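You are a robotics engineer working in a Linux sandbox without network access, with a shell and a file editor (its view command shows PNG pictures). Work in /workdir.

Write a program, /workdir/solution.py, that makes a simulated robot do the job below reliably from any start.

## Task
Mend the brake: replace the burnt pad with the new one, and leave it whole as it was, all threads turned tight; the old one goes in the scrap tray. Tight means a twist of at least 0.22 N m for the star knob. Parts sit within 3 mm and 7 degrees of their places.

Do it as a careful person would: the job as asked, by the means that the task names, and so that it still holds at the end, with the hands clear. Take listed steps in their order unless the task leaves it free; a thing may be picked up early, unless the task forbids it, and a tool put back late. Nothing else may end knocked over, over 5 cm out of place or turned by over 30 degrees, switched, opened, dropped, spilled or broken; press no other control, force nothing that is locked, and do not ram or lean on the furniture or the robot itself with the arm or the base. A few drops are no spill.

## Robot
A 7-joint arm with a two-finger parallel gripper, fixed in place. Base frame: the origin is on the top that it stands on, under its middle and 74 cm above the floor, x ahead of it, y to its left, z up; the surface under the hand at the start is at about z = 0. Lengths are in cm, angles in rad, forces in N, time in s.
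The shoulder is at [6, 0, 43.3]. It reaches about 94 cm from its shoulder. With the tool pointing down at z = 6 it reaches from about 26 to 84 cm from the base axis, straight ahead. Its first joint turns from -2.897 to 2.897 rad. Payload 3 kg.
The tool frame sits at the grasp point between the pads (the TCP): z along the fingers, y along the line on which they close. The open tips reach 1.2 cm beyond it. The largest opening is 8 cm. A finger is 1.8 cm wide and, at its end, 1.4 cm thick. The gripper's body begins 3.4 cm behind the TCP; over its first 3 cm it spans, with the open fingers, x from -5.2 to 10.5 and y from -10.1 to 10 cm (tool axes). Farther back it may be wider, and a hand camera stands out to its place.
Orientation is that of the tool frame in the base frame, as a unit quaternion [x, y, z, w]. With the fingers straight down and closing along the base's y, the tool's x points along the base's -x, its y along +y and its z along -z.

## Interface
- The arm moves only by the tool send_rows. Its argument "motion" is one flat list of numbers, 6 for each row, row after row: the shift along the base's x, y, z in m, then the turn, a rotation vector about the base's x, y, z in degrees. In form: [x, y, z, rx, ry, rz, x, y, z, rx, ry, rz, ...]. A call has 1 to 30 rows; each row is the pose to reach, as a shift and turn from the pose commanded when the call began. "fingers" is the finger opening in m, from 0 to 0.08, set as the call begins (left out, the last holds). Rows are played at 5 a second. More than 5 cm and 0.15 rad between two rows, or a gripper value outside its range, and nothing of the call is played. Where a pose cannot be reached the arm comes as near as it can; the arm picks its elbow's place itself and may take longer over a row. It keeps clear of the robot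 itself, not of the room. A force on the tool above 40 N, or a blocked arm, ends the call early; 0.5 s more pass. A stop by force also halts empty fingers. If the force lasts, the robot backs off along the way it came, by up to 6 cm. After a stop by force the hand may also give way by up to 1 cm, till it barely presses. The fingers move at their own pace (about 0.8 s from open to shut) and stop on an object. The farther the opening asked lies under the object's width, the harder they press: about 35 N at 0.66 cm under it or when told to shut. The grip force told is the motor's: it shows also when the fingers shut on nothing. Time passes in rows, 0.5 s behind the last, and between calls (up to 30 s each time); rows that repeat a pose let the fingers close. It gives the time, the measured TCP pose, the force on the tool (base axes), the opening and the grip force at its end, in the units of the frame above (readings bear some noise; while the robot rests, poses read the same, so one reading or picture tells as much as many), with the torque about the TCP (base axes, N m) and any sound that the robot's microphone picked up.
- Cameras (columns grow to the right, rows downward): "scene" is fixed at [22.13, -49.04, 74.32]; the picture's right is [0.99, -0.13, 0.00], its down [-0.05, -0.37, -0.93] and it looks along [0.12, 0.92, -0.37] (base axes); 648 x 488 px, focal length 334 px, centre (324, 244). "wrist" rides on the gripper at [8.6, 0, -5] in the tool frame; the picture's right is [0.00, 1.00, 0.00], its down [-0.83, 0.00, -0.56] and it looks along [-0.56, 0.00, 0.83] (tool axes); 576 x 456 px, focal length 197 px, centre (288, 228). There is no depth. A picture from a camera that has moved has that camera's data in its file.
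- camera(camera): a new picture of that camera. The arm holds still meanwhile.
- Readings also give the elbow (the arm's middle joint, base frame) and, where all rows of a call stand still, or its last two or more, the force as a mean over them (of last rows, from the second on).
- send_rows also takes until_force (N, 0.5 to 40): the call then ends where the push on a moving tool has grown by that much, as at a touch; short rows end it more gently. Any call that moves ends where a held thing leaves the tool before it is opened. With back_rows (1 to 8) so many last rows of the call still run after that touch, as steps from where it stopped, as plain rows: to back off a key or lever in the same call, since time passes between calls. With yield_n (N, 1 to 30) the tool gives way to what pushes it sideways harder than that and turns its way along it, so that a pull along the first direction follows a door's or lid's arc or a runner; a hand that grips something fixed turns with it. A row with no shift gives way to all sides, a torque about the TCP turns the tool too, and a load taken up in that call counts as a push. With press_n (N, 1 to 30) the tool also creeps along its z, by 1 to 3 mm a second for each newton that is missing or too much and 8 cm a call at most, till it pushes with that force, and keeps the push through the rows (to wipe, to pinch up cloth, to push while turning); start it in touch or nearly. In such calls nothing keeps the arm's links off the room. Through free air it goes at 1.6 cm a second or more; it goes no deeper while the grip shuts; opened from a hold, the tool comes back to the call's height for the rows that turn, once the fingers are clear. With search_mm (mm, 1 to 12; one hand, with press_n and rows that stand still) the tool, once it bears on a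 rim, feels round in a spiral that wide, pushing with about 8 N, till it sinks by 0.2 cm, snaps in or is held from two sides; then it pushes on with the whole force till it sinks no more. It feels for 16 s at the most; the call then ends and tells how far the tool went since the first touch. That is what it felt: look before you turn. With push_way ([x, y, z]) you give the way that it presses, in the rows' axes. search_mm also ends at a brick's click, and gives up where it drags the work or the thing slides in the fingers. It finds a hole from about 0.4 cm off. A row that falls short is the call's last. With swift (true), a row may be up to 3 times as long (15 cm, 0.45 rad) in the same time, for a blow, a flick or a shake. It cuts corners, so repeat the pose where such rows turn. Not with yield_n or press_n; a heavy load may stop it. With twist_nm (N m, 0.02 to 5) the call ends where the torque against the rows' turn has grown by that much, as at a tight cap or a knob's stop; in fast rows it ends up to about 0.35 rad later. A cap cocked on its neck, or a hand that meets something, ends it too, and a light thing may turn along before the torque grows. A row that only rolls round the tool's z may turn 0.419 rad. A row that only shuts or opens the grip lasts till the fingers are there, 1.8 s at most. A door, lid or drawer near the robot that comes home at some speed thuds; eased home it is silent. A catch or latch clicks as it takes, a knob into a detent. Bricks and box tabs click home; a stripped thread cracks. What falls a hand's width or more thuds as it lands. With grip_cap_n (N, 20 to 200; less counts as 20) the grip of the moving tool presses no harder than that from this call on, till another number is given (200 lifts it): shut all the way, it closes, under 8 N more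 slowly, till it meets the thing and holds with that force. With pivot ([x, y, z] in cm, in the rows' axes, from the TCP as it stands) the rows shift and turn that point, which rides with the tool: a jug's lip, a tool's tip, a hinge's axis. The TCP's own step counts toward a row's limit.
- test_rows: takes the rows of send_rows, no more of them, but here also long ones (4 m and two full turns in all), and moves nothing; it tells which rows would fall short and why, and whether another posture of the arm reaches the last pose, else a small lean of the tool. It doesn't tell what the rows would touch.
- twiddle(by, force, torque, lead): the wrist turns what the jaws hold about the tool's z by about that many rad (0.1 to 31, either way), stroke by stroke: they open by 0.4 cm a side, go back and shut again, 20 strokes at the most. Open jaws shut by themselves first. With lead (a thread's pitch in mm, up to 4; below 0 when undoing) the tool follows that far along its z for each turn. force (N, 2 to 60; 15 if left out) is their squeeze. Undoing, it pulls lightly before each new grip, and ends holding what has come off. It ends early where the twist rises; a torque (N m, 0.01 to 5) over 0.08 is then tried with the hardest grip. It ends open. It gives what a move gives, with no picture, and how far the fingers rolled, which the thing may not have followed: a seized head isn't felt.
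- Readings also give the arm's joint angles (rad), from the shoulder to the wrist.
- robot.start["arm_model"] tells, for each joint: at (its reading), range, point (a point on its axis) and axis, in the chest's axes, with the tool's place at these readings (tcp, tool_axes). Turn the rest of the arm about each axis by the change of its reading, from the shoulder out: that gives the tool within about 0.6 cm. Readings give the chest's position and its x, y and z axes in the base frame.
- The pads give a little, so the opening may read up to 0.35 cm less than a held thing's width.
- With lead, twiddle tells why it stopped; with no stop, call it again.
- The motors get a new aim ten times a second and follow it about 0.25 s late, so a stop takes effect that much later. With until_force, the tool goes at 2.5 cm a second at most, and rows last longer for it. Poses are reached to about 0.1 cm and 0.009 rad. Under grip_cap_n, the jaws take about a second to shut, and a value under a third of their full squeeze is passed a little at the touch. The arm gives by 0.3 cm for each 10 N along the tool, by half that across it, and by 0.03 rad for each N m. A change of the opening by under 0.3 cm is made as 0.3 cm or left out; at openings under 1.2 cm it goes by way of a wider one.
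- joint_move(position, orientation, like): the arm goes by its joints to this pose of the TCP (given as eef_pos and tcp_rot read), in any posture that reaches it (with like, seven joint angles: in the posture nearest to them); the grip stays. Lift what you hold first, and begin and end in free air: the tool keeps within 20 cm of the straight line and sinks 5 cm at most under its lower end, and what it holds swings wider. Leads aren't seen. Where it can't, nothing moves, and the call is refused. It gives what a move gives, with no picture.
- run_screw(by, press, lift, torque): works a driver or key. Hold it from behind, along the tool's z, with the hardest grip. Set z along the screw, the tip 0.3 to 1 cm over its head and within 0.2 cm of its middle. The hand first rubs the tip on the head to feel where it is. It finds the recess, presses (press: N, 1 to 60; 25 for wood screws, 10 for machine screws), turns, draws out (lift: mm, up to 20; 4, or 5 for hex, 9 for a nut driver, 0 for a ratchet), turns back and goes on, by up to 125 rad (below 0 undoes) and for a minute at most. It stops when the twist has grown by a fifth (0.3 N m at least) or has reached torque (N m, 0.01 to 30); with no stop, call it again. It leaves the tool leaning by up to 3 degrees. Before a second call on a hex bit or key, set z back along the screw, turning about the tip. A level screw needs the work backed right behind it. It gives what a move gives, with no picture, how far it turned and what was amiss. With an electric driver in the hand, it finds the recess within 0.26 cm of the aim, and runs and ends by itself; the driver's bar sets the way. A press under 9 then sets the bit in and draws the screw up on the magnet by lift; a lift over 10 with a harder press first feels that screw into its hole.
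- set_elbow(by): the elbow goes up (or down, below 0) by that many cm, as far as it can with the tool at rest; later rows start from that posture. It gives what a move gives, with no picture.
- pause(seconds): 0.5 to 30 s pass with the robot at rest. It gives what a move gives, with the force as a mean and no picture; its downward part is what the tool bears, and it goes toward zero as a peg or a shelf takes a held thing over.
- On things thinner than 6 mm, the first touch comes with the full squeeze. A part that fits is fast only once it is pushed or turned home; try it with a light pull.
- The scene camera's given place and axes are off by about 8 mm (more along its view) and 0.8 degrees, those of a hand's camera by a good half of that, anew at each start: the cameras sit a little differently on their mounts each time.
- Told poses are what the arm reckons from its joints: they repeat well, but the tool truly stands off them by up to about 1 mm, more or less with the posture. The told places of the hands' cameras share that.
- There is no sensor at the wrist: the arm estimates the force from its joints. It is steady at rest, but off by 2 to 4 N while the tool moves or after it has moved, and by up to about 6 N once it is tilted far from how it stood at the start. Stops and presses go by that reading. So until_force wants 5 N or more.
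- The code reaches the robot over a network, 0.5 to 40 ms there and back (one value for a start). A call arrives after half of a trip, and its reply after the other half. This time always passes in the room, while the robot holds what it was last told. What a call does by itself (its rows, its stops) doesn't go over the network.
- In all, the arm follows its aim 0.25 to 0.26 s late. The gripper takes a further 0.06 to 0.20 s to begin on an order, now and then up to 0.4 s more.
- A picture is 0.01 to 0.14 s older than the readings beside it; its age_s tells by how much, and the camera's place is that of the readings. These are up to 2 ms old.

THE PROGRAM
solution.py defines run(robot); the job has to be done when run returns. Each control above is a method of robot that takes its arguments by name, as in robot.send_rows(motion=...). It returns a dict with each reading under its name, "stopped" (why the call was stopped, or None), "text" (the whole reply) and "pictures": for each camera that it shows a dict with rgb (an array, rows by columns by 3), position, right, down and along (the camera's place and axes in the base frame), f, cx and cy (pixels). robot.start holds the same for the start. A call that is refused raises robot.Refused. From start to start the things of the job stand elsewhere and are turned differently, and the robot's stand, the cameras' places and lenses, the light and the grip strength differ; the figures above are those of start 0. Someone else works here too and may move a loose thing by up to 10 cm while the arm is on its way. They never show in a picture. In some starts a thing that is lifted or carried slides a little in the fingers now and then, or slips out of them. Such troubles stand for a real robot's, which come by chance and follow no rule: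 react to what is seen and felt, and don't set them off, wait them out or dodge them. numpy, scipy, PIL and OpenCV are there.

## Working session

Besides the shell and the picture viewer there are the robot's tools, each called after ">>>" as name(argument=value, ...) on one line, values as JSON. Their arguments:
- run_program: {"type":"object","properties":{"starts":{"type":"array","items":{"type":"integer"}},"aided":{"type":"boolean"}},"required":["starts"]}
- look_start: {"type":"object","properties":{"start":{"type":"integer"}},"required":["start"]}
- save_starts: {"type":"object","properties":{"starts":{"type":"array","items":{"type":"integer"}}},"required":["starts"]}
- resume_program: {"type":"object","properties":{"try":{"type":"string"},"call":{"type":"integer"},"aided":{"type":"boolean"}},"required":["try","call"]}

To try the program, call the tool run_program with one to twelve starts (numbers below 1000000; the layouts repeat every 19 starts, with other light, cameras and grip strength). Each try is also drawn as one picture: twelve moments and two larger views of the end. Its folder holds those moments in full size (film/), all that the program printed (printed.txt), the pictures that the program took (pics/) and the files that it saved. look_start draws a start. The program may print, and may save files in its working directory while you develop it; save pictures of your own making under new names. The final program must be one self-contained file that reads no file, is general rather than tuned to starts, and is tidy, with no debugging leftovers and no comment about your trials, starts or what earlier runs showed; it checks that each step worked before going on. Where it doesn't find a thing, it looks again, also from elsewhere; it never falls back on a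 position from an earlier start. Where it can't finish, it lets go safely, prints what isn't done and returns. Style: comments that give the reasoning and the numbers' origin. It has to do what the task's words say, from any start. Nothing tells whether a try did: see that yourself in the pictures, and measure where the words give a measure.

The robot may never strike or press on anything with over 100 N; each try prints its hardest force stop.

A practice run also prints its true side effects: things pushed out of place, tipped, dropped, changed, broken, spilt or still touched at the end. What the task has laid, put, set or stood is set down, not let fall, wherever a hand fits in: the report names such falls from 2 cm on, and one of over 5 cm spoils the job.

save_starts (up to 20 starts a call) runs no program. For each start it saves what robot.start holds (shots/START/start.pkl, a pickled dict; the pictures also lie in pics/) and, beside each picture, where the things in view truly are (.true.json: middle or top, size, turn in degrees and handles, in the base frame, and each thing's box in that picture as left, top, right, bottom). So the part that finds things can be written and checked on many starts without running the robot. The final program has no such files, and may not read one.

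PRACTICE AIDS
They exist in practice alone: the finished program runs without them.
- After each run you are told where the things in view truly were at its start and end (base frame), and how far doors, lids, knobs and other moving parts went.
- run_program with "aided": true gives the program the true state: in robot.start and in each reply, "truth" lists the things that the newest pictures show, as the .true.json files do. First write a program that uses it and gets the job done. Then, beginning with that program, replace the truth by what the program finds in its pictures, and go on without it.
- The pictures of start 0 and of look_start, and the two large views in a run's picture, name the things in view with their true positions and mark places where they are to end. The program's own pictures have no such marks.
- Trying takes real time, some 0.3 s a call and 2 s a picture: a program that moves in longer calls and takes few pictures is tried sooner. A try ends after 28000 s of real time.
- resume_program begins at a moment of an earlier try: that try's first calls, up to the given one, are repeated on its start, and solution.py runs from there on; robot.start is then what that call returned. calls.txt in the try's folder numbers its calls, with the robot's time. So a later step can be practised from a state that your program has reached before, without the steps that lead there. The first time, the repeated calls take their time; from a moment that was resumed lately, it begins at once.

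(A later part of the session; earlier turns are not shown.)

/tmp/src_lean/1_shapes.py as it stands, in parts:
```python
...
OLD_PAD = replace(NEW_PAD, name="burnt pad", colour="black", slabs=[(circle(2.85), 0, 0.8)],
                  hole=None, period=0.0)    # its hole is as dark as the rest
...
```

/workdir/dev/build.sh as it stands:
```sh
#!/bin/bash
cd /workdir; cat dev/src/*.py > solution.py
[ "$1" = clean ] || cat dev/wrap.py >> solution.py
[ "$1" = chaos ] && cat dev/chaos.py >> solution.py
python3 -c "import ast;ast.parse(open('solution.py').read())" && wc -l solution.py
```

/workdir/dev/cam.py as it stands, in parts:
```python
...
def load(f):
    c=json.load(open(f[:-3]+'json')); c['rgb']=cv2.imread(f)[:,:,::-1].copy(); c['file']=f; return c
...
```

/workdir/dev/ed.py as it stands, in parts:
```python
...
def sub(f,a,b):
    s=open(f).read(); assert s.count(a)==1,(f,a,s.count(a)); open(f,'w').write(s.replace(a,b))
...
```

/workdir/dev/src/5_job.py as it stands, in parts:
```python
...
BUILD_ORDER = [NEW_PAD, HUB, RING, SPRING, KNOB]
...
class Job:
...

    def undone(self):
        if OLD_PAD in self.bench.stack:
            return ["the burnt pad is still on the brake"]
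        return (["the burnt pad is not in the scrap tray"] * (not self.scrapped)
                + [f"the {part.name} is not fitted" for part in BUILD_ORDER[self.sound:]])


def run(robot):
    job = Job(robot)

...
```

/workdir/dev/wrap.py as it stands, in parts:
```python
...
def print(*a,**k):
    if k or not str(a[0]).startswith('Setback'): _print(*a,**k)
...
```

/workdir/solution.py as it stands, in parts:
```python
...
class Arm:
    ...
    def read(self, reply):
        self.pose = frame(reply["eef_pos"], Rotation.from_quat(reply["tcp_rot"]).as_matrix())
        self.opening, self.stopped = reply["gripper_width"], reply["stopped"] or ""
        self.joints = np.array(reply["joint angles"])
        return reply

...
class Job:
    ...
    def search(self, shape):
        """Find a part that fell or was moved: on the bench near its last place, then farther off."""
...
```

View /workdir/dev/v.png

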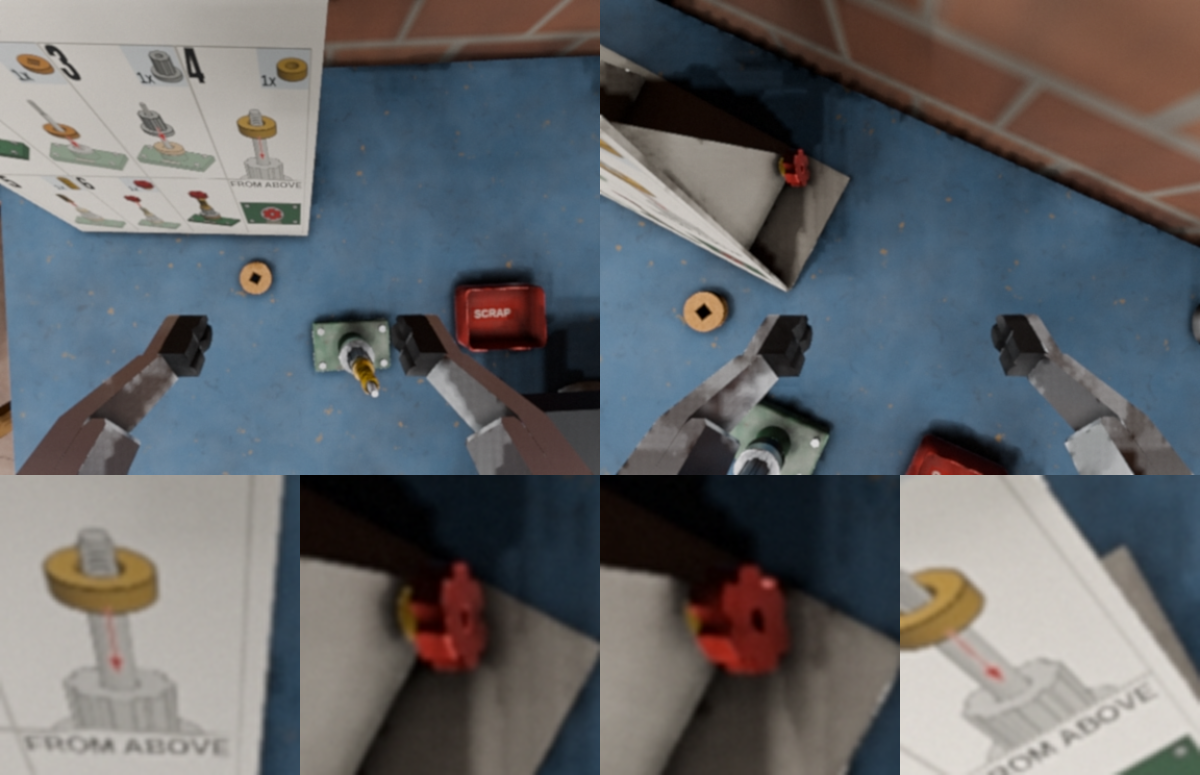

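```bash
cd /workdir && cat dev/slips.py; ls runs | cut -d_ -f1 | sort -u | tr '\n' ' '; grep -l "left the tool" runs/*/log.txt | wc -l; grep -B3 -A12 "left the tool" runs/060*/log.txt | head -60 | cut -c1-200
```

```text
import re,glob,numpy as np
for f in sorted(glob.glob('runs/*/log.txt')):
    L=open(f).read().split('\n')
    for i,l in enumerate(L):
        if 'send_rows' in l and 'held thing left' in l:
            p=np.array(eval(re.search(r'\[[^\]]*\]',l).group(0)))
            name=None;q=None;prev=''
            for m in L[:i][::-1]:
                if m and not m.startswith(' '): prev=m;break
            for m in L[i:i+70]:
                if m.startswith(('search','retrieve')) and not name: name=m
                if m.startswith('   inspect') and 'TRUE' in m:
                    q=m.split('TRUE')[1];break
                if m.startswith(('slide_off','unscrew')): q='spindle';break
            d=''
            if q and q!='spindle':
                t=np.array(eval(re.search(r'\[[^\]]*\]',q).group(0))); d='%.1f'%np.hypot(*(t-p)[:2])
            print(f.split('/')[1],prev[:12],'|',name,p,'->',q,'d',d)
002 003 004 005 006 008 009 010 011 012 013 014 015 016 017 018 019 020 021 022 023 024 025 026 027 028 029 030 031 032 033 034 035 036 037 038 039 040 046 047 048 049 050 051 052 053 054 056 057 058 059 060 061 062 063 064 065 066 067 068 069 070 071 072 073 118
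runs/060_start2048/log.txt-thread
runs/060_start2048/log.txt-   choose [10.17 55.22  6.52] tw50 yaw135 p48 cost 0.02 (best 0.02) via z19
runs/060_start2048/log.txt-   #235 NOTE heard: thud
runs/060_start2048/log.txt:   #235 send_rows t556 [2.31, 63.02, 16.77] F [-2.1, -0.9, -0.2] w 0.0 23.2  stopped in row 16: the held thing left the tool; the commanded pose is 
runs/060_start2048/log.txt:TROUBLE stopped in row 16: the held thing left the tool; the commanded pose is now the measured one (last support 0.73)
runs/060_start2048/log.txt-recover
runs/060_start2048/log.txt-   #236 pause t558 [2.31, 63.01, 16.77] F [-2.2, -0.9, -0.3] w 0.0 23.6   
runs/060_start2048/log.txt-   #237 send_rows t560 [2.31, 63.01, 16.76] F [-2.3, -0.8, -0.3] w 7.98 0.0   
runs/060_start2048/log.txt-retrieve hub
runs/060_start2048/log.txt-search hub
runs/060_start2048/log.txt-   #240 send_rows t562 [2.3, 63.01, 16.76] F [-2.1, -0.8, -0.2] w 7.98 0.0   
runs/060_start2048/log.txt-   choose [-1.73 63.63 31.06] tw71 yaw168 p34 cost 0.00 (best 0.00) via z31
runs/060_start2048/log.txt-   #244 pic
runs/060_start2048/log.txt-inspect hub
runs/060_start2048/log.txt-   choose [-1.73 62.37 11.06] tw86 yaw-177 p34 cost 0.42 (best 0.42) via z31
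runs/060_start2048/log.txt-   #248 pic
runs/060_start2048/log.txt-   choose [-1.3  55.35 11.07] tw86 yaw-177 p34 cost 0.16 (best 0.16) via z15
--
runs/060_start2048/log.txt-   #321 set_elbow t681 [2.28, 39.97, 7.13] F [-0.5, -1.8, -1.9] w 2.23 29.6   [ 1.81  0.7   0.05  2.16 -0.67  1.07 -0.2 ]
runs/060_start2048/log.txt-   choose [10.26 55.15 10.33] tw50 yaw135 p48 cost 0.47 (best 0.47) via z18
runs/060_start2048/log.txt-   #324 NOTE heard: thud
runs/060_start2048/log.txt:   #324 send_rows t685 [2.4, 61.71, 18.3] F [-1.3, -0.6, -0.8] w 0.0 24.0  stopped in row 17: the held thing left the tool; the commanded pose is 
runs/060_start2048/log.txt:TROUBLE stopped in row 17: the held thing left the tool; the commanded pose is now the measured one (last support 0.95)
runs/060_start2048/log.txt-recover
runs/060_start2048/log.txt-   #325 pause t687 [2.4, 61.69, 18.27] F [-1.2, -2.2, -1.1] w 0.0 23.6   
runs/060_start2048/log.txt-   #326 send_rows t689 [2.4, 61.69, 18.25] F [-1.3, -2.2, -0.9] w 7.98 0.0   
runs/060_start2048/log.txt-retrieve spring
runs/060_start2048/log.txt-search spring
runs/060_start2048/log.txt-   #329 send_rows t691 [2.4, 61.69, 18.25] F [-1.2, -2.4, -1.0] w 7.98 0.0   
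runs/060_start2048/log.txt-   choose [-1.7  62.36 31.06] tw71 yaw168 p34 cost 0.00 (best 0.00) via z31
runs/060_start2048/log.txt-   #333 pic
runs/060_start2048/log.txt-inspect spring
runs/060_start2048/log.txt-   choose [-1.75 59.45 11.06] tw71 yaw168 p34 cost 0.16 (best 0.16) via z31
runs/060_start2048/log.txt-   #337 pic
runs/060_start2048/log.txt-   choose [-0.32 66.29 11.08] tw73 yaw168 p34 cost 0.15 (best 0.15) via z13
--
runs/060_start2048/log.txt-thread
runs/060_start2048/log.txt-   choose [10.2  55.2  10.25] tw50 yaw135 p48 cost 0.48 (best 0.48) via z20
runs/060_start2048/log.txt-   #355 NOTE heard: thud
runs/060_start2048/log.txt:   #355 send_rows t718 [2.37, 62.88, 16.34] F [-2.4, -1.7, -2.4] w 0.0 20.0  stopped in row 17: the held thing left the tool; the commanded pose is 
runs/060_start2048/log.txt:TROUBLE stopped in row 17: the held thing left the tool; the commanded pose is now the measured one (last support 0.91)
runs/060_start2048/log.txt-recover
runs/060_start2048/log.txt-   #356 pause t720 [2.36, 62.92, 16.35] F [-1.5, -1.6, -1.4] w 0.0 20.9   
runs/060_start2048/log.txt-   #357 send_rows t722 [2.36, 62.92, 16.34] F [-1.3, -1.5, -1.3] w 8.0 0.1   
runs/060_start2048/log.txt-retrieve spring
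runs/060_start2048/log.txt-search spring
runs/060_start2048/log.txt-   #360 send_rows t724 [2.39, 62.93, 16.35] F [-1.8, -1.2, -0.9] w 8.0 0.1   
runs/060_start2048/log.txt-   choose [-1.67 63.56 31.06] tw71 yaw168 p34 cost 0.00 (best 0.00) via z31
runs/060_start2048/log.txt-   #364 pic
runs/060_start2048/log.txt-inspect spring
runs/060_start2048/log.txt-   choose [-1.66 62.38 11.06] tw86 yaw-177 p34 cost 0.42 (best 0.42) via z31
runs/060_start2048/log.txt-   #368 pic
runs/060_start2048/log.txt-   choose [-1.26 55.43 11.07] tw86 yaw-177 p34 cost 0.16 (best 0.16) via z15
--
runs/060_start2049/log.txt-   #196 test (row 13: the arm is stretched; short by 0.8 cm and 0.175 rad; another posture of the arm re
runs/060_start2049/log.txt-   choose [15.68 55.07  4.56] tw-79 yaw1 p48 cost 3.02 (best 3.02) via z16
runs/060_start2049/log.txt-   #198 test (row 15: the arm is stretched; short by 0.2 cm and 0.052 rad; another posture of the arm re
runs/060_start2049/log.txt:   #200 send_rows t511 [21.79, 56.01, 15.73] F [-2.1, 1.8, -0.6] w 0.0 18.2  stopped in row 20: the held thing left the tool; the commanded pose is 
runs/060_start2049/log.txt:TROUBLE stopped in row 20: the held thing left the tool; the commanded pose is now the measured one (last support 0.75)
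runs/060_start2049/log.txt-recover
```

```bash
cd /workdir && cat > dev/slip2.py <<'E'
import re,glob,numpy as np,collections
R=collections.defaultdict(list)
for f in sorted(glob.glob('runs/*/log.txt')):
    T=open(f).read()
    src=open(f.replace('log.txt','solution.py')).read()
    if 'CHAOS' in src or 'chaos' in src: continue
    L=T.split('\n')
    for i,l in enumerate(L):
        if 'send_rows' in l and 'held thing left' in l:
            p=np.array(eval(re.search(r'\[[^\]]*\]',l).group(0)))
            name=None;q=None;prev=''
            for m in L[:i][::-1]:
                if m and not m.startswith(' '): prev=m;break
            for m in L[i:i+90]:
                if m.startswith(('search','retrieve')) and not name: name=m.split(' ',1)[1]
                if m.startswith('   inspect') and 'TRUE' in m and 'none' not in m:
                    q=m.split('TRUE')[1];break
                if m.startswith(('slide_off','unscrew')): q='spindle';break
            d=-1;tilt=-1
            if q and q!='spindle':
                t=np.array(eval(re.search(r'\[[^\]]*\]',q).group(0))); d=np.hypot(*(t-p)[:2]); tilt=float(q.split(' t')[-1])
            R[name].append((p[2],d,tilt,prev[:4],f.split('/')[1][:3]))
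for n,v in R.items():
    print(n,len(v))
    print('  ',' '.join('%s:z%.0f/%s'%(x[3][0],x[0],'?' if x[1]<0 else '%.0f%s'%(x[1],'T' if x[2]>15 else '')) for x in sorted(v)))
E
python3 dev/slip2.py
```

```text
spring 24
   p:z6/3T p:z7/0 p:z7/1T p:z7/3T p:z8/3T p:z8/0 p:z8/0 p:z16/2 t:z16/17T t:z16/1 t:z16/0 t:z16/0 t:z16/2 t:z16/18T p:z18/? p:z18/2 p:z18/4T t:z18/3 t:z18/2 t:z20/0 t:z20/4 p:z21/10T t:z31/5T p:z32/4T
new pad 7
   p:z10/3 t:z16/? t:z16/2 t:z16/2 t:z16/0 t:z21/0 t:z22/6T
None 1
   p:z34/?
thrust ring 26
   p:z6/0 p:z6/0 p:z6/0 p:z6/0 p:z7/0 p:z7/0 p:z7/1 p:z8/0 p:z8/0 s:z12/? t:z13/1 s:z13/? t:z15/1 s:z15/? p:z16/1 s:z16/? t:z16/1 t:z16/? p:z17/1 p:z17/? t:z17/0 p:z17/1 p:z17/1 t:z18/1 t:z18/6T t:z22/?
star knob 23
   p:z6/0 p:z7/0 p:z7/1T p:z7/0 p:z7/1 p:z7/0 p:z8/? p:z14/6T t:z15/0 t:z15/0T t:z16/2 t:z16/0 t:z16/? t:z16/2 t:z16/4 t:z16/2 t:z16/14 p:z17/36T p:z17/10T u:z18/? p:z18/3T p:z19/3 p:z24/0
burnt pad 12
   p:z8/0 p:z8/0 p:z11/1 p:z11/1 p:z11/3 p:z16/0 p:z17/3T p:z17/2 p:z17/1 p:z18/0 p:z18/0 p:z18/2
hub 19
   p:z5/0 p:z7/1 p:z7/0 p:z8/1 p:z9/0 p:z9/0 p:z9/0 s:z10/? s:z10/? s:z12/? s:z14/? t:z16/1 t:z16/0 s:z17/? t:z17/0 t:z17/1 t:z17/0 p:z19/2T t:z35/1
```

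```bash
cd /workdir && python3 - <<'E'
exec(open('dev/ed.py').read())
sub(J,'''    def undone(self):
        if OLD_PAD in self.bench.stack:
            return ["the burnt pad is still on the brake"]
        return (["the burnt pad is not in the scrap tray"] * (not self.scrapped)
                + [f"the {part.name} is not fitted" for part in BUILD_ORDER[self.sound:]])
''','''    def undone(self):
        """What is left to do, in words."""
        stack = self.bench.stack
        if OLD_PAD in stack:
            return (["the burnt pad is still on the brake"]
                    + [f"the {part.name} is not fitted" for part in BUILD_ORDER if part not in stack])
        return (["the burnt pad is not in the scrap tray"] * (not self.scrapped)
                + [f"the {part.name} is not fitted" for part in BUILD_ORDER[self.sound:]])
''')
E
awk 'length>110' dev/src/*.py; dev/build.sh clean; cat dev/src/2_vision.py | grep -n "#\|\"\"\"" | cut -c1-130
```

```text
1846 solution.py
2:# ---------------------------------------------------------------------------------------------
3:# Seeing
4:# ---------------------------------------------------------------------------------------------
7:    """The corners, in the tool frame, of each finger's tip and of its shank, which slants outward."""
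19:    """The image at fractional pixel positions; zero outside it."""
31:    """Log of red and of blue over green, which stay the same in the arm's deep shadow, and the brightness."""
37:    """How far the bench's ratios lie off their usual values; bench is what is bluer than `least`."""
45:    """The camera's cast, from a picture with much bench in it. The first, lax pass allows for a warm one."""
52:    """One wrist picture, sorted into colours, with the camera's place."""
71:        """Where the rays through these pixels meet the level z."""
78:        covered[int(self.project(apply(hand, [2.1, 0, -3.4]))[1]) - 4:] = 1     # the hand's body
84:        """A mask for each colour, after a white balance on the bench, which fills much of every picture.
89:        """
96:        # Highlights pale the brass, up to plain white; dark shadows look brown.
100:        crimson = (red > 0.27) & (blue > -0.55 * red)      # gloss pales the knob's top to pink
108:        # The spring's bore and the gaps between its turns are black.
114:        """True if the polished underside of a toppled hub shows, and in this light looks like the bench."""
139:        """The share of the shape's visible silhouette that has its colour."""
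144:        """True if most of the shape would be in the picture, and not behind the hand."""
148:        """Points of the shape that lie on its silhouette, and their outward normals in the picture."""
175:        """Along each normal: how far off the mask ends, and whether it ends there at all."""
183:        # Blur moves a colour border toward its darker side; the steepest change marks the edge.
191:        """Pair the shape's outline with edges at most `reach` pixels away.
194:        """
203:        """Patches of the shape's colour and about its size, with bench, plate or tray round them.
206:        """
226:        """Bench in the silhouette counts twice: other colours, like the knob's brass boss, may belong."""
231:        """The part turned about its own axis so that the square hole or the lobes match best."""
235:        for trial in turned:    # a toppled knob rolls on its lobes
240:        """The shape turned like this and resting on the floor, its silhouette centred on a pixel."""
248:        """Every place where the shape seems to rest, as (quality, pose), the best first."""
263:        """The best place for the plate or the tray, as (quality, pose).
267:        """
284:        """The middles of the small paint specks on the bench, in pixels."""
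296:# How far a guess may be off: shifts along and turns about the level axes ahead, left and up.
304:    """Move the guessed pose till the shape's outline lies on the edges in all the views.
308:    """
327:            # Neighbouring points err alike, so each counts as if it were 2 pixels uncertain.
334:    """How the camera sits off its told place: the error that makes all views agree on the specks.
337:    """
340:    expected = np.array([0.5] * 3 + [0.01] * 3)     # about 5 mm and half a degree, as specified
```

>>> run_program(starts=[3024,3025,3026,3027,3028,3029,3030,3031,3032,3033,3034,3035])

```text
start 3024: the program ran to its end; ended at 959 s after 350 calls; force stops 0; side effects: none; picture: runs/074_start3024/film.png
truly, at the start (base frame, cm): new pad middle [27.9, 44.3, 0.5], turned 109.0 degrees; brake hub middle [10.5, 50.0, 5.6], turned -90.0 degrees; star knob middle [10.5, 50.0, 12.6], turned -90.0 degrees; burnt pad middle [10.5, 50.0, 3.4], turned -90.0 degrees; scrap tray top [15.0, 23.0, 0.3], turned 90.0 degrees; scrap tray middle [15.0, 23.0, 1.5], turned -90.0 degrees
truly, at the end (base frame, cm): brake hub middle [10.4, 50.0, 5.6], turned -89.0 degrees; star knob middle [10.5, 50.0, 12.6], turned -146.0 degrees; burnt pad middle [15.2, 26.1, 0.9], turned -150.0 degrees; scrap tray top [15.0, 23.2, 0.3], turned 90.0 degrees; leaflet middle [29.8, 85.1, 13.3], turned -91.0 degrees; scrap tray middle [15.0, 23.2, 1.5], turned -90.0 degrees
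The brake is mended; the star knob took a twist of 0.84 N m.

start 3025: the program ran to its end; ended at 892 s after 337 calls; force stops 0; side effects: none; picture: runs/074_start3025/film.png
truly, at the start (base frame, cm): new pad middle [24.0, 73.7, 0.5], turned -172.0 degrees; brake hub middle [20.5, 55.0, 5.6], turned -90.0 degrees; brass thrust ring middle [20.5, 55.0, 7.7], turned -90.0 degrees; yellow spring middle [20.5, 55.0, 9.8], turned -90.0 degrees; star knob middle [20.5, 55.0, 12.6], turned -90.0 degrees; burnt pad middle [20.5, 55.0, 3.4], turned -90.0 degrees; scrap tray top [25.0, 28.0, 0.3], turned 90.0 degrees; scrap tray middle [25.0, 28.0, 1.5], turned -90.0 degrees
truly, at the end (base frame, cm): brake hub middle [20.5, 55.0, 5.6], turned -90.0 degrees; yellow spring middle [20.5, 54.9, 9.8], turned 105.0 degrees; star knob middle [20.5, 55.0, 12.6], turned 83.0 degrees; burnt pad middle [25.0, 27.9, 0.9], turned 155.0 degrees; scrap tray top [25.0, 28.0, 0.3], turned 90.0 degrees; scrap tray middle [25.0, 28.0, 1.5], turned -90.0 degrees; leaflet middle [50.5, 83.8, 13.3], turned -79.0 degrees
The brake is mended; the star knob took a twist of 0.65 N m.

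start 3026: the program ran to its end; ended at 972 s after 384 calls; force stops 0; side effects: none; picture: runs/074_start3026/film.png
truly, at the start (base frame, cm): new pad middle [22.9, 65.1, 0.5], turned 147.0 degrees; brake hub middle [20.5, 50.0, 5.6], turned -90.0 degrees; brass thrust ring middle [20.5, 50.0, 7.7], turned -90.0 degrees; star knob middle [20.5, 50.0, 12.6], turned -90.0 degrees; scrap tray top [25.0, 23.0, 0.3], turned 90.0 degrees
truly, at the end (base frame, cm): brake hub middle [20.5, 50.0, 5.6], turned 176.0 degrees; star knob middle [20.5, 50.0, 12.6], turned -95.0 degrees; leaflet middle [54.1, 68.6, 13.3], turned -75.0 degrees
Setback: stopped in row 10: the held thing left the tool; the commanded pose is now the measured one
Setback: stopped in row 16: the held thing left the tool; the commanded pose is now the measured one
The brake is mended; the star knob took a twist of 0.58 N m.

start 3027: the program ran to its end; ended at 959 s after 362 calls; force stops 0; side effects: none; picture: runs/074_start3027/film.png
truly, at the start (base frame, cm): new pad middle [27.1, -46.0, 0.5], turned -83.0 degrees; brake hub middle [31.5, -39.2, 5.6], turned 135.0 degrees; brass thrust ring middle [31.5, -39.2, 7.7], turned 135.0 degrees; yellow spring middle [31.5, -39.2, 9.8], turned 135.0 degrees; star knob middle [31.5, -39.2, 12.6], turned 135.0 degrees; burnt pad middle [31.5, -39.2, 3.4], turned 135.0 degrees; scrap tray top [9.2, -23.3, 0.3], turned -45.0 degrees; scrap tray middle [9.2, -23.3, 1.5], turned 135.0 degrees
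truly, at the end (base frame, cm): new pad middle [31.5, -39.3, 3.4], turned -45.0 degrees; brake hub middle [31.4, -39.2, 5.6], turned 135.0 degrees; brass thrust ring middle [31.5, -39.3, 7.7], turned 136.0 degrees; yellow spring middle [31.6, -39.3, 9.8], turned 135.0 degrees; star knob middle [31.5, -39.2, 12.6], turned -106.0 degrees; burnt pad middle [8.7, -23.9, 0.9], turned -13.0 degrees; scrap tray top [9.2, -23.3, 0.3], turned -45.0 degrees; scrap tray middle [9.2, -23.3, 1.5], turned 135.0 degrees; leaflet middle [17.4, -75.0, 13.3], turned 137.0 degrees
The brake is mended; the star knob took a twist of 0.68 N m.

start 3028: the program ran to its end; ended at 944 s after 347 calls; force stops 0; side effects: none; picture: runs/074_start3028/film.png
truly, at the start (base frame, cm): new pad middle [49.6, 45.4, 0.5], turned 165.0 degrees; brake hub middle [46.3, 24.4, 5.6], turned -135.0 degrees; brass thrust ring middle [46.3, 24.4, 7.7], turned -135.0 degrees; yellow spring middle [46.3, 24.4, 9.8], turned -135.0 degrees; star knob middle [46.3, 24.4, 12.6], turned -135.0 degrees; burnt pad middle [46.3, 24.4, 3.4], turned -135.0 degrees; scrap tray top [30.4, 2.1, 0.3], turned 45.0 degrees
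truly, at the end (base frame, cm): new pad middle [46.3, 24.4, 3.4], turned -45.0 degrees; brake hub middle [46.4, 24.4, 5.6], turned -134.0 degrees; brass thrust ring middle [46.3, 24.4, 7.7], turned -135.0 degrees; yellow spring middle [46.4, 24.4, 9.8], turned -151.0 degrees; star knob middle [46.3, 24.4, 12.6], turned 157.0 degrees; burnt pad middle [30.5, 2.0, 0.9], turned 68.0 degrees; scrap tray top [30.4, 2.1, 0.3], turned 45.0 degrees; leaflet middle [81.8, 21.8, 13.3], turned -148.0 degrees; scrap tray middle [30.4, 2.1, 1.5], turned -135.0 degrees
The brake is mended; the star knob took a twist of 0.48 N m.

start 3029: the program ran to its end; ended at 916 s after 340 calls; force stops 0; side effects: none; picture: runs/074_start3029/film.png
truly, at the start (base frame, cm): new pad middle [15.6, 68.4, 0.5], turned -23.0 degrees; brake hub middle [20.5, 55.0, 5.6], turned -90.0 degrees; brass thrust ring middle [20.5, 55.0, 7.7], turned -90.0 degrees; yellow spring middle [20.5, 55.0, 9.8], turned -90.0 degrees; star knob middle [20.5, 55.0, 12.6], turned -90.0 degrees; burnt pad middle [20.5, 55.0, 3.4], turned -90.0 degrees; scrap tray top [25.0, 28.0, 0.3], turned 90.0 degrees; scrap tray middle [25.0, 28.0, 1.5], turned -90.0 degrees
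truly, at the end (base frame, cm): brake hub middle [20.5, 55.0, 5.6], turned -90.0 degrees; yellow spring middle [20.5, 55.1, 9.8], turned -106.0 degrees; star knob middle [20.5, 55.0, 12.6], turned 92.0 degrees; burnt pad middle [24.9, 28.1, 0.9], turned 34.0 degrees; scrap tray top [25.0, 28.0, 0.3], turned 90.0 degrees; leaflet middle [44.6, 78.2, 13.3], turned -91.0 degrees; scrap tray middle [25.0, 28.0, 1.5], turned -90.0 degrees
The brake is mended; the star knob took a twist of 0.46 N m.

start 3030: the program ran to its end; ended at 1086 s after 437 calls; force stops 0; side effects: none; picture: runs/074_start3030/film.png
truly, at the start (base frame, cm): new pad middle [4.0, 70.1, 0.5], turned -57.0 degrees; brake hub middle [20.5, 55.0, 5.6], turned -90.0 degrees; brass thrust ring middle [20.5, 55.0, 7.7], turned -90.0 degrees; yellow spring middle [20.5, 55.0, 9.8], turned -90.0 degrees; star knob middle [20.5, 55.0, 12.6], turned -90.0 degrees; burnt pad middle [20.5, 55.0, 3.4], turned -90.0 degrees; scrap tray top [25.0, 28.0, 0.3], turned 90.0 degrees; scrap tray middle [25.0, 28.0, 1.5], turned -90.0 degrees
truly, at the end (base frame, cm): brake hub middle [20.5, 55.0, 5.6], turned -75.0 degrees; yellow spring middle [20.4, 55.1, 9.8], turned 115.0 degrees; star knob middle [20.5, 55.0, 12.6], turned -150.0 degrees; burnt pad middle [24.7, 28.1, 0.9], turned 120.0 degrees; scrap tray top [25.0, 28.0, 0.3], turned 90.0 degrees; leaflet middle [54.8, 69.7, 13.3], turned -88.0 degrees; scrap tray middle [25.0, 28.0, 1.5], turned -90.0 degrees
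Setback: stopped in row 5: the held thing left the tool; the commanded pose is now the measured one
Setback: stopped in row 10: the held thing left the tool; the commanded pose is now the measured one
Setback: stopped in row 7: the held thing left the tool; the commanded pose is now the measured one
The brake is mended; the star knob took a twist of 0.46 N m.

start 3031: the program ran to its end; ended at 971 s after 363 calls; force stops 0; side effects: none; picture: runs/074_start3031/film.png
truly, at the start (base frame, cm): new pad middle [18.5, 71.7, 0.5], turned 33.0 degrees; brake hub middle [20.5, 50.0, 5.6], turned -90.0 degrees; brass thrust ring middle [20.5, 50.0, 7.7], turned -90.0 degrees; yellow spring middle [20.5, 50.0, 9.8], turned -90.0 degrees; star knob middle [20.5, 50.0, 12.6], turned -90.0 degrees; burnt pad middle [20.5, 50.0, 3.4], turned -90.0 degrees; scrap tray top [25.0, 23.0, 0.3], turned 90.0 degrees; scrap tray middle [25.0, 23.0, 1.5], turned -90.0 degrees
truly, at the end (base frame, cm): new pad middle [20.5, 50.1, 3.4], turned -179.0 degrees; brake hub middle [20.5, 50.0, 5.6], turned -76.0 degrees; yellow spring middle [20.5, 50.1, 9.8], turned -90.0 degrees; star knob middle [20.5, 50.0, 12.6], turned -86.0 degrees; burnt pad middle [24.8, 23.1, 0.9], turned 85.0 degrees; scrap tray top [25.0, 23.0, 0.3], turned 90.0 degrees; leaflet middle [51.4, 65.9, 13.3], turned -81.0 degrees; scrap tray middle [25.0, 23.0, 1.5], turned -90.0 degrees
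The brake is mended; the star knob took a twist of 0.44 N m.

start 3032: the program ran to its end; ended at 1170 s after 515 calls; force stops 0; side effects: none; picture: runs/074_start3032/film.png
truly, at the start (base frame, cm): new pad middle [66.9, -4.5, 0.5], turned -175.0 degrees; brake hub middle [45.0, -10.5, 5.6], turned -180.0 degrees; brass thrust ring middle [45.0, -10.5, 7.7], turned -180.0 degrees; yellow spring middle [45.0, -10.5, 9.8], turned -180.0 degrees; star knob middle [45.0, -10.5, 12.6], turned -180.0 degrees; burnt pad middle [45.0, -10.5, 3.4], turned -180.0 degrees; scrap tray top [18.0, -15.0, 0.3], turned 0.0 degrees; leaflet middle [63.2, -33.8, 13.3], turned 168.0 degrees; scrap tray middle [18.0, -15.0, 1.5], turned 180.0 degrees
truly, at the end (base frame, cm): new pad middle [45.0, -10.5, 3.4], turned 179.0 degrees; brake hub middle [45.0, -10.5, 5.6], turned 180.0 degrees; brass thrust ring middle [45.0, -10.5, 7.7], turned 180.0 degrees; yellow spring middle [45.1, -10.6, 9.8], turned 157.0 degrees; star knob middle [45.0, -10.5, 12.6], turned 132.0 degrees; burnt pad middle [18.9, -15.8, 0.9], turned 64.0 degrees; scrap tray top [18.3, -14.9, 0.3], turned 0.0 degrees; leaflet middle [63.2, -33.8, 13.3], turned 168.0 degrees; scrap tray middle [18.3, -14.9, 1.5], turned -180.0 degrees
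Setback: stopped in row 19: the held thing left the tool; the commanded pose is now the measured one
Setback: stopped in row 5: the held thing left the tool; the commanded pose is now the measured one
Setback: stopped in row 4: the held thing left the tool; the commanded pose is now the measured one
Setback: stopped in row 7: the held thing left the tool; the commanded pose is now the measured one
The brake is mended; the star knob took a twist of 0.71 N m.

start 3033: the program ran to its end; ended at 927 s after 340 calls; force stops 0; side effects: none; picture: runs/074_start3033/film.png
truly, at the start (base frame, cm): new pad middle [29.9, 48.6, 0.5], turned 122.0 degrees; brake hub middle [10.5, 50.0, 5.6], turned -90.0 degrees; star knob middle [10.5, 50.0, 12.6], turned -90.0 degrees; scrap tray top [15.0, 23.0, 0.3], turned 90.0 degrees; scrap tray middle [15.0, 23.0, 1.5], turned -90.0 degrees
truly, at the end (base frame, cm): star knob middle [10.5, 50.0, 12.6], turned -141.0 degrees; burnt pad middle [14.9, 25.9, 0.9], turned -149.0 degrees; scrap tray top [15.0, 23.0, 0.3], turned 90.0 degrees; scrap tray middle [15.0, 23.0, 1.5], turned -90.0 degrees
The brake is mended; the star knob took a twist of 0.52 N m.

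start 3034: the program ran to its end; ended at 928 s after 362 calls; force stops 0; side effects: none; picture: runs/074_start3034/film.png
truly, at the start (base frame, cm): new pad middle [54.1, -9.8, 0.5], turned -31.0 degrees; brake hub middle [55.0, -20.5, 5.6], turned -180.0 degrees; brass thrust ring middle [55.0, -20.5, 7.7], turned -180.0 degrees; yellow spring middle [55.0, -20.5, 9.8], turned -180.0 degrees; star knob middle [55.0, -20.5, 12.6], turned -180.0 degrees; burnt pad middle [55.0, -20.5, 3.4], turned -180.0 degrees; scrap tray top [28.0, -25.0, 0.3], turned 0.0 degrees; scrap tray middle [28.0, -25.0, 1.5], turned 180.0 degrees
truly, at the end (base frame, cm): new pad middle [55.0, -20.5, 3.4], turned 0.0 degrees; brake hub middle [55.1, -20.5, 5.6], turned 29.0 degrees; brass thrust ring middle [55.1, -20.5, 7.7], turned -165.0 degrees; yellow spring middle [55.1, -20.5, 9.8], turned -179.0 degrees; star knob middle [55.0, -20.5, 12.6], turned -11.0 degrees; burnt pad middle [28.0, -24.7, 0.9], turned 134.0 degrees; scrap tray top [28.0, -25.0, 0.3], turned 0.0 degrees; leaflet middle [80.7, -50.5, 13.3], turned 163.0 degrees; scrap tray middle [28.0, -25.0, 1.5], turned 180.0 degrees
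The brake is mended; the star knob took a twist of 0.69 N m.

start 3035: the program ran to its end; ended at 860 s after 330 calls; force stops 0; side effects: none; picture: runs/074_start3035/film.png
truly, at the start (base frame, cm): new pad middle [30.4, 18.6, 0.5], turned -138.0 degrees; brake hub middle [55.0, 15.5, 5.6], turned 0.0 degrees; brass thrust ring middle [55.0, 15.5, 7.7], turned 0.0 degrees; yellow spring middle [55.0, 15.5, 9.8], turned 0.0 degrees; star knob middle [55.0, 15.5, 12.6], turned 0.0 degrees; burnt pad middle [55.0, 15.5, 3.4], turned 0.0 degrees; scrap tray top [82.0, 20.0, 0.3], turned -180.0 degrees
truly, at the end (base frame, cm): new pad middle [55.0, 15.5, 3.4], turned 179.0 degrees; brake hub middle [55.0, 15.4, 5.6], turned 16.0 degrees; brass thrust ring middle [55.0, 15.5, 7.7], turned 0.0 degrees; yellow spring middle [55.1, 15.5, 9.8], turned -16.0 degrees; star knob middle [55.0, 15.5, 12.6], turned 153.0 degrees; burnt pad middle [81.9, 19.7, 0.9], turned 52.0 degrees; scrap tray top [82.0, 20.0, 0.3], turned 180.0 degrees; scrap tray middle [82.0, 20.0, 1.5], turned 0.0 degrees; leaflet middle [40.4, 50.2, 13.3], turned 18.0 degrees
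The brake is mended; the star knob took a twist of 0.45 N m.
```

```bash
cd /workdir && cat > dev/p074.json <<'E'
{"3024":[[10.5,50],[15,23]],"3025":[[20.5,55],[25,28]],"3026":[[20.5,50],[25,23]],"3027":[[31.5,-39.2],[9.2,-23.3]],"3028":[[46.3,24.4],[30.4,2.1]],"3029":[[20.5,55],[25,28]],"3030":[[20.5,55],[25,28]],"3031":[[20.5,50],[25,23]],"3032":[[45,-10.5],[18,-15]],"3033":[[10.5,50],[15,23]],"3034":[[55,-20.5],[28,-25]],"3035":[[55,15.5],[82,20]]}
E
python3 dev/endview.py 074 dev/p074.json; cmp solution.py runs/074_start3035/solution.py && echo same
```

```text
same
```

View /workdir/dev/end.png

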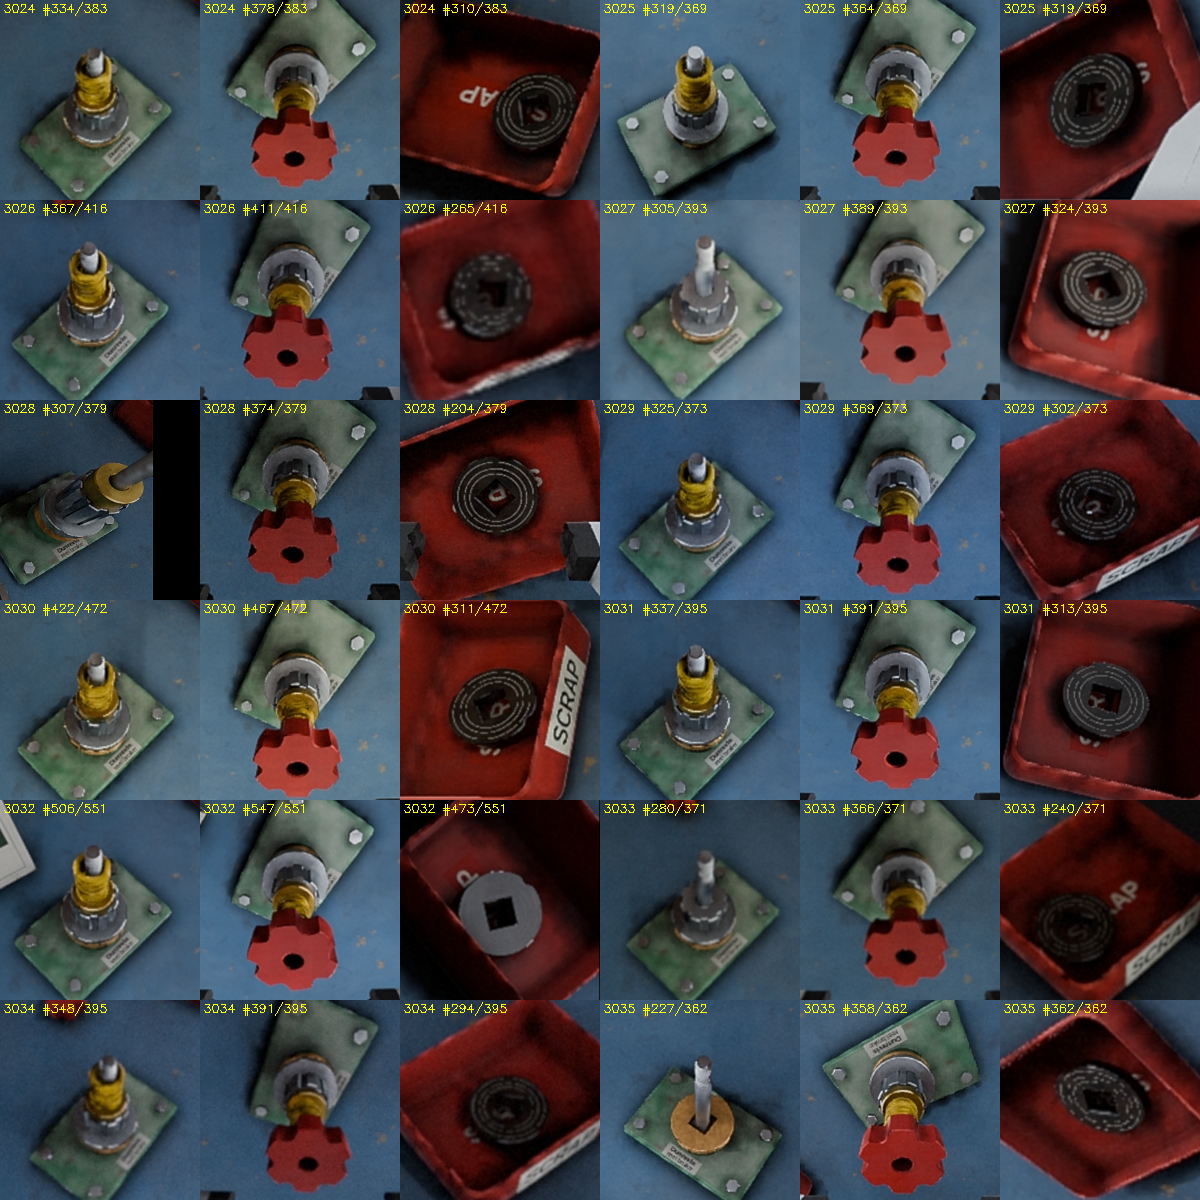

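```bash
cd /workdir && python3 - <<'E'
import cv2,json,numpy as np
L=[]
for n,k,b in (('3024','378',(10.5,50)),('3026','411',(20.5,50)),('3033','366',(10.5,50))):
    f=f'runs/074_start{n}/pics/{k}_wrist'; j=json.load(open(f+'.json')); im=cv2.imread(f+'.png')
    d=np.array([*b,6.5])-j['position']; z=d@j['along']; u=int(j['cx']+j['f']*(d@j['right'])/z); v=int(j['cy']+j['f']*(d@j['down'])/z)
    L.append(cv2.convertScaleAbs(cv2.resize(im[v-50:v+50,u-50:u+50],(400,400),interpolation=cv2.INTER_CUBIC),alpha=1.4))
cv2.imwrite('dev/v.png',np.hstack(L))
E
grep -n -i "truth\|pickle\|open(\|imwrite\|imread\|debug\|todo\|trial[^:s]\|start [0-9]" solution.py; grep -n "print(" solution.py; python3 -m pyflakes solution.py 2>&1 | head
```

```text
339:        return found, lambda trial: ((self.project(apply(trial, points)) - uv) * normals).sum(1) - offset
374:        for trial in turned:    # a toppled knob rolls on its lobes
375:            trial[2, 3] += apply(pose, shape.points)[:, 2].min() - apply(trial, shape.points)[:, 2].min()
376:        return max(turned, key=lambda trial: (self.silhouette(shape, trial) * vote).sum())
1831:            print("Setback:", trouble)
1844:        print("Not done:", "; ".join(job.undone()))
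1846:        print(f"The brake is mended; the star knob took a twist of {job.knob_twist:.2f} N m.")
python3.13: No module named pyflakes
```

View /workdir/dev/v.png

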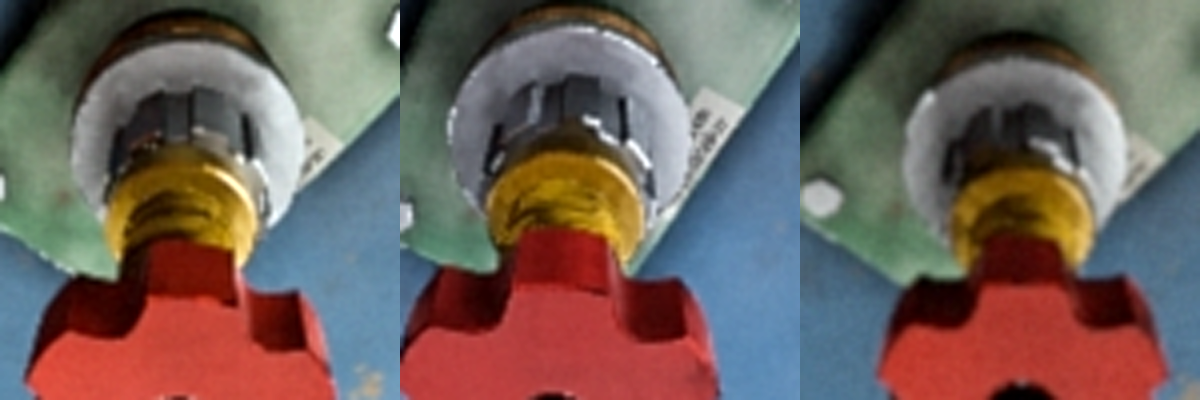

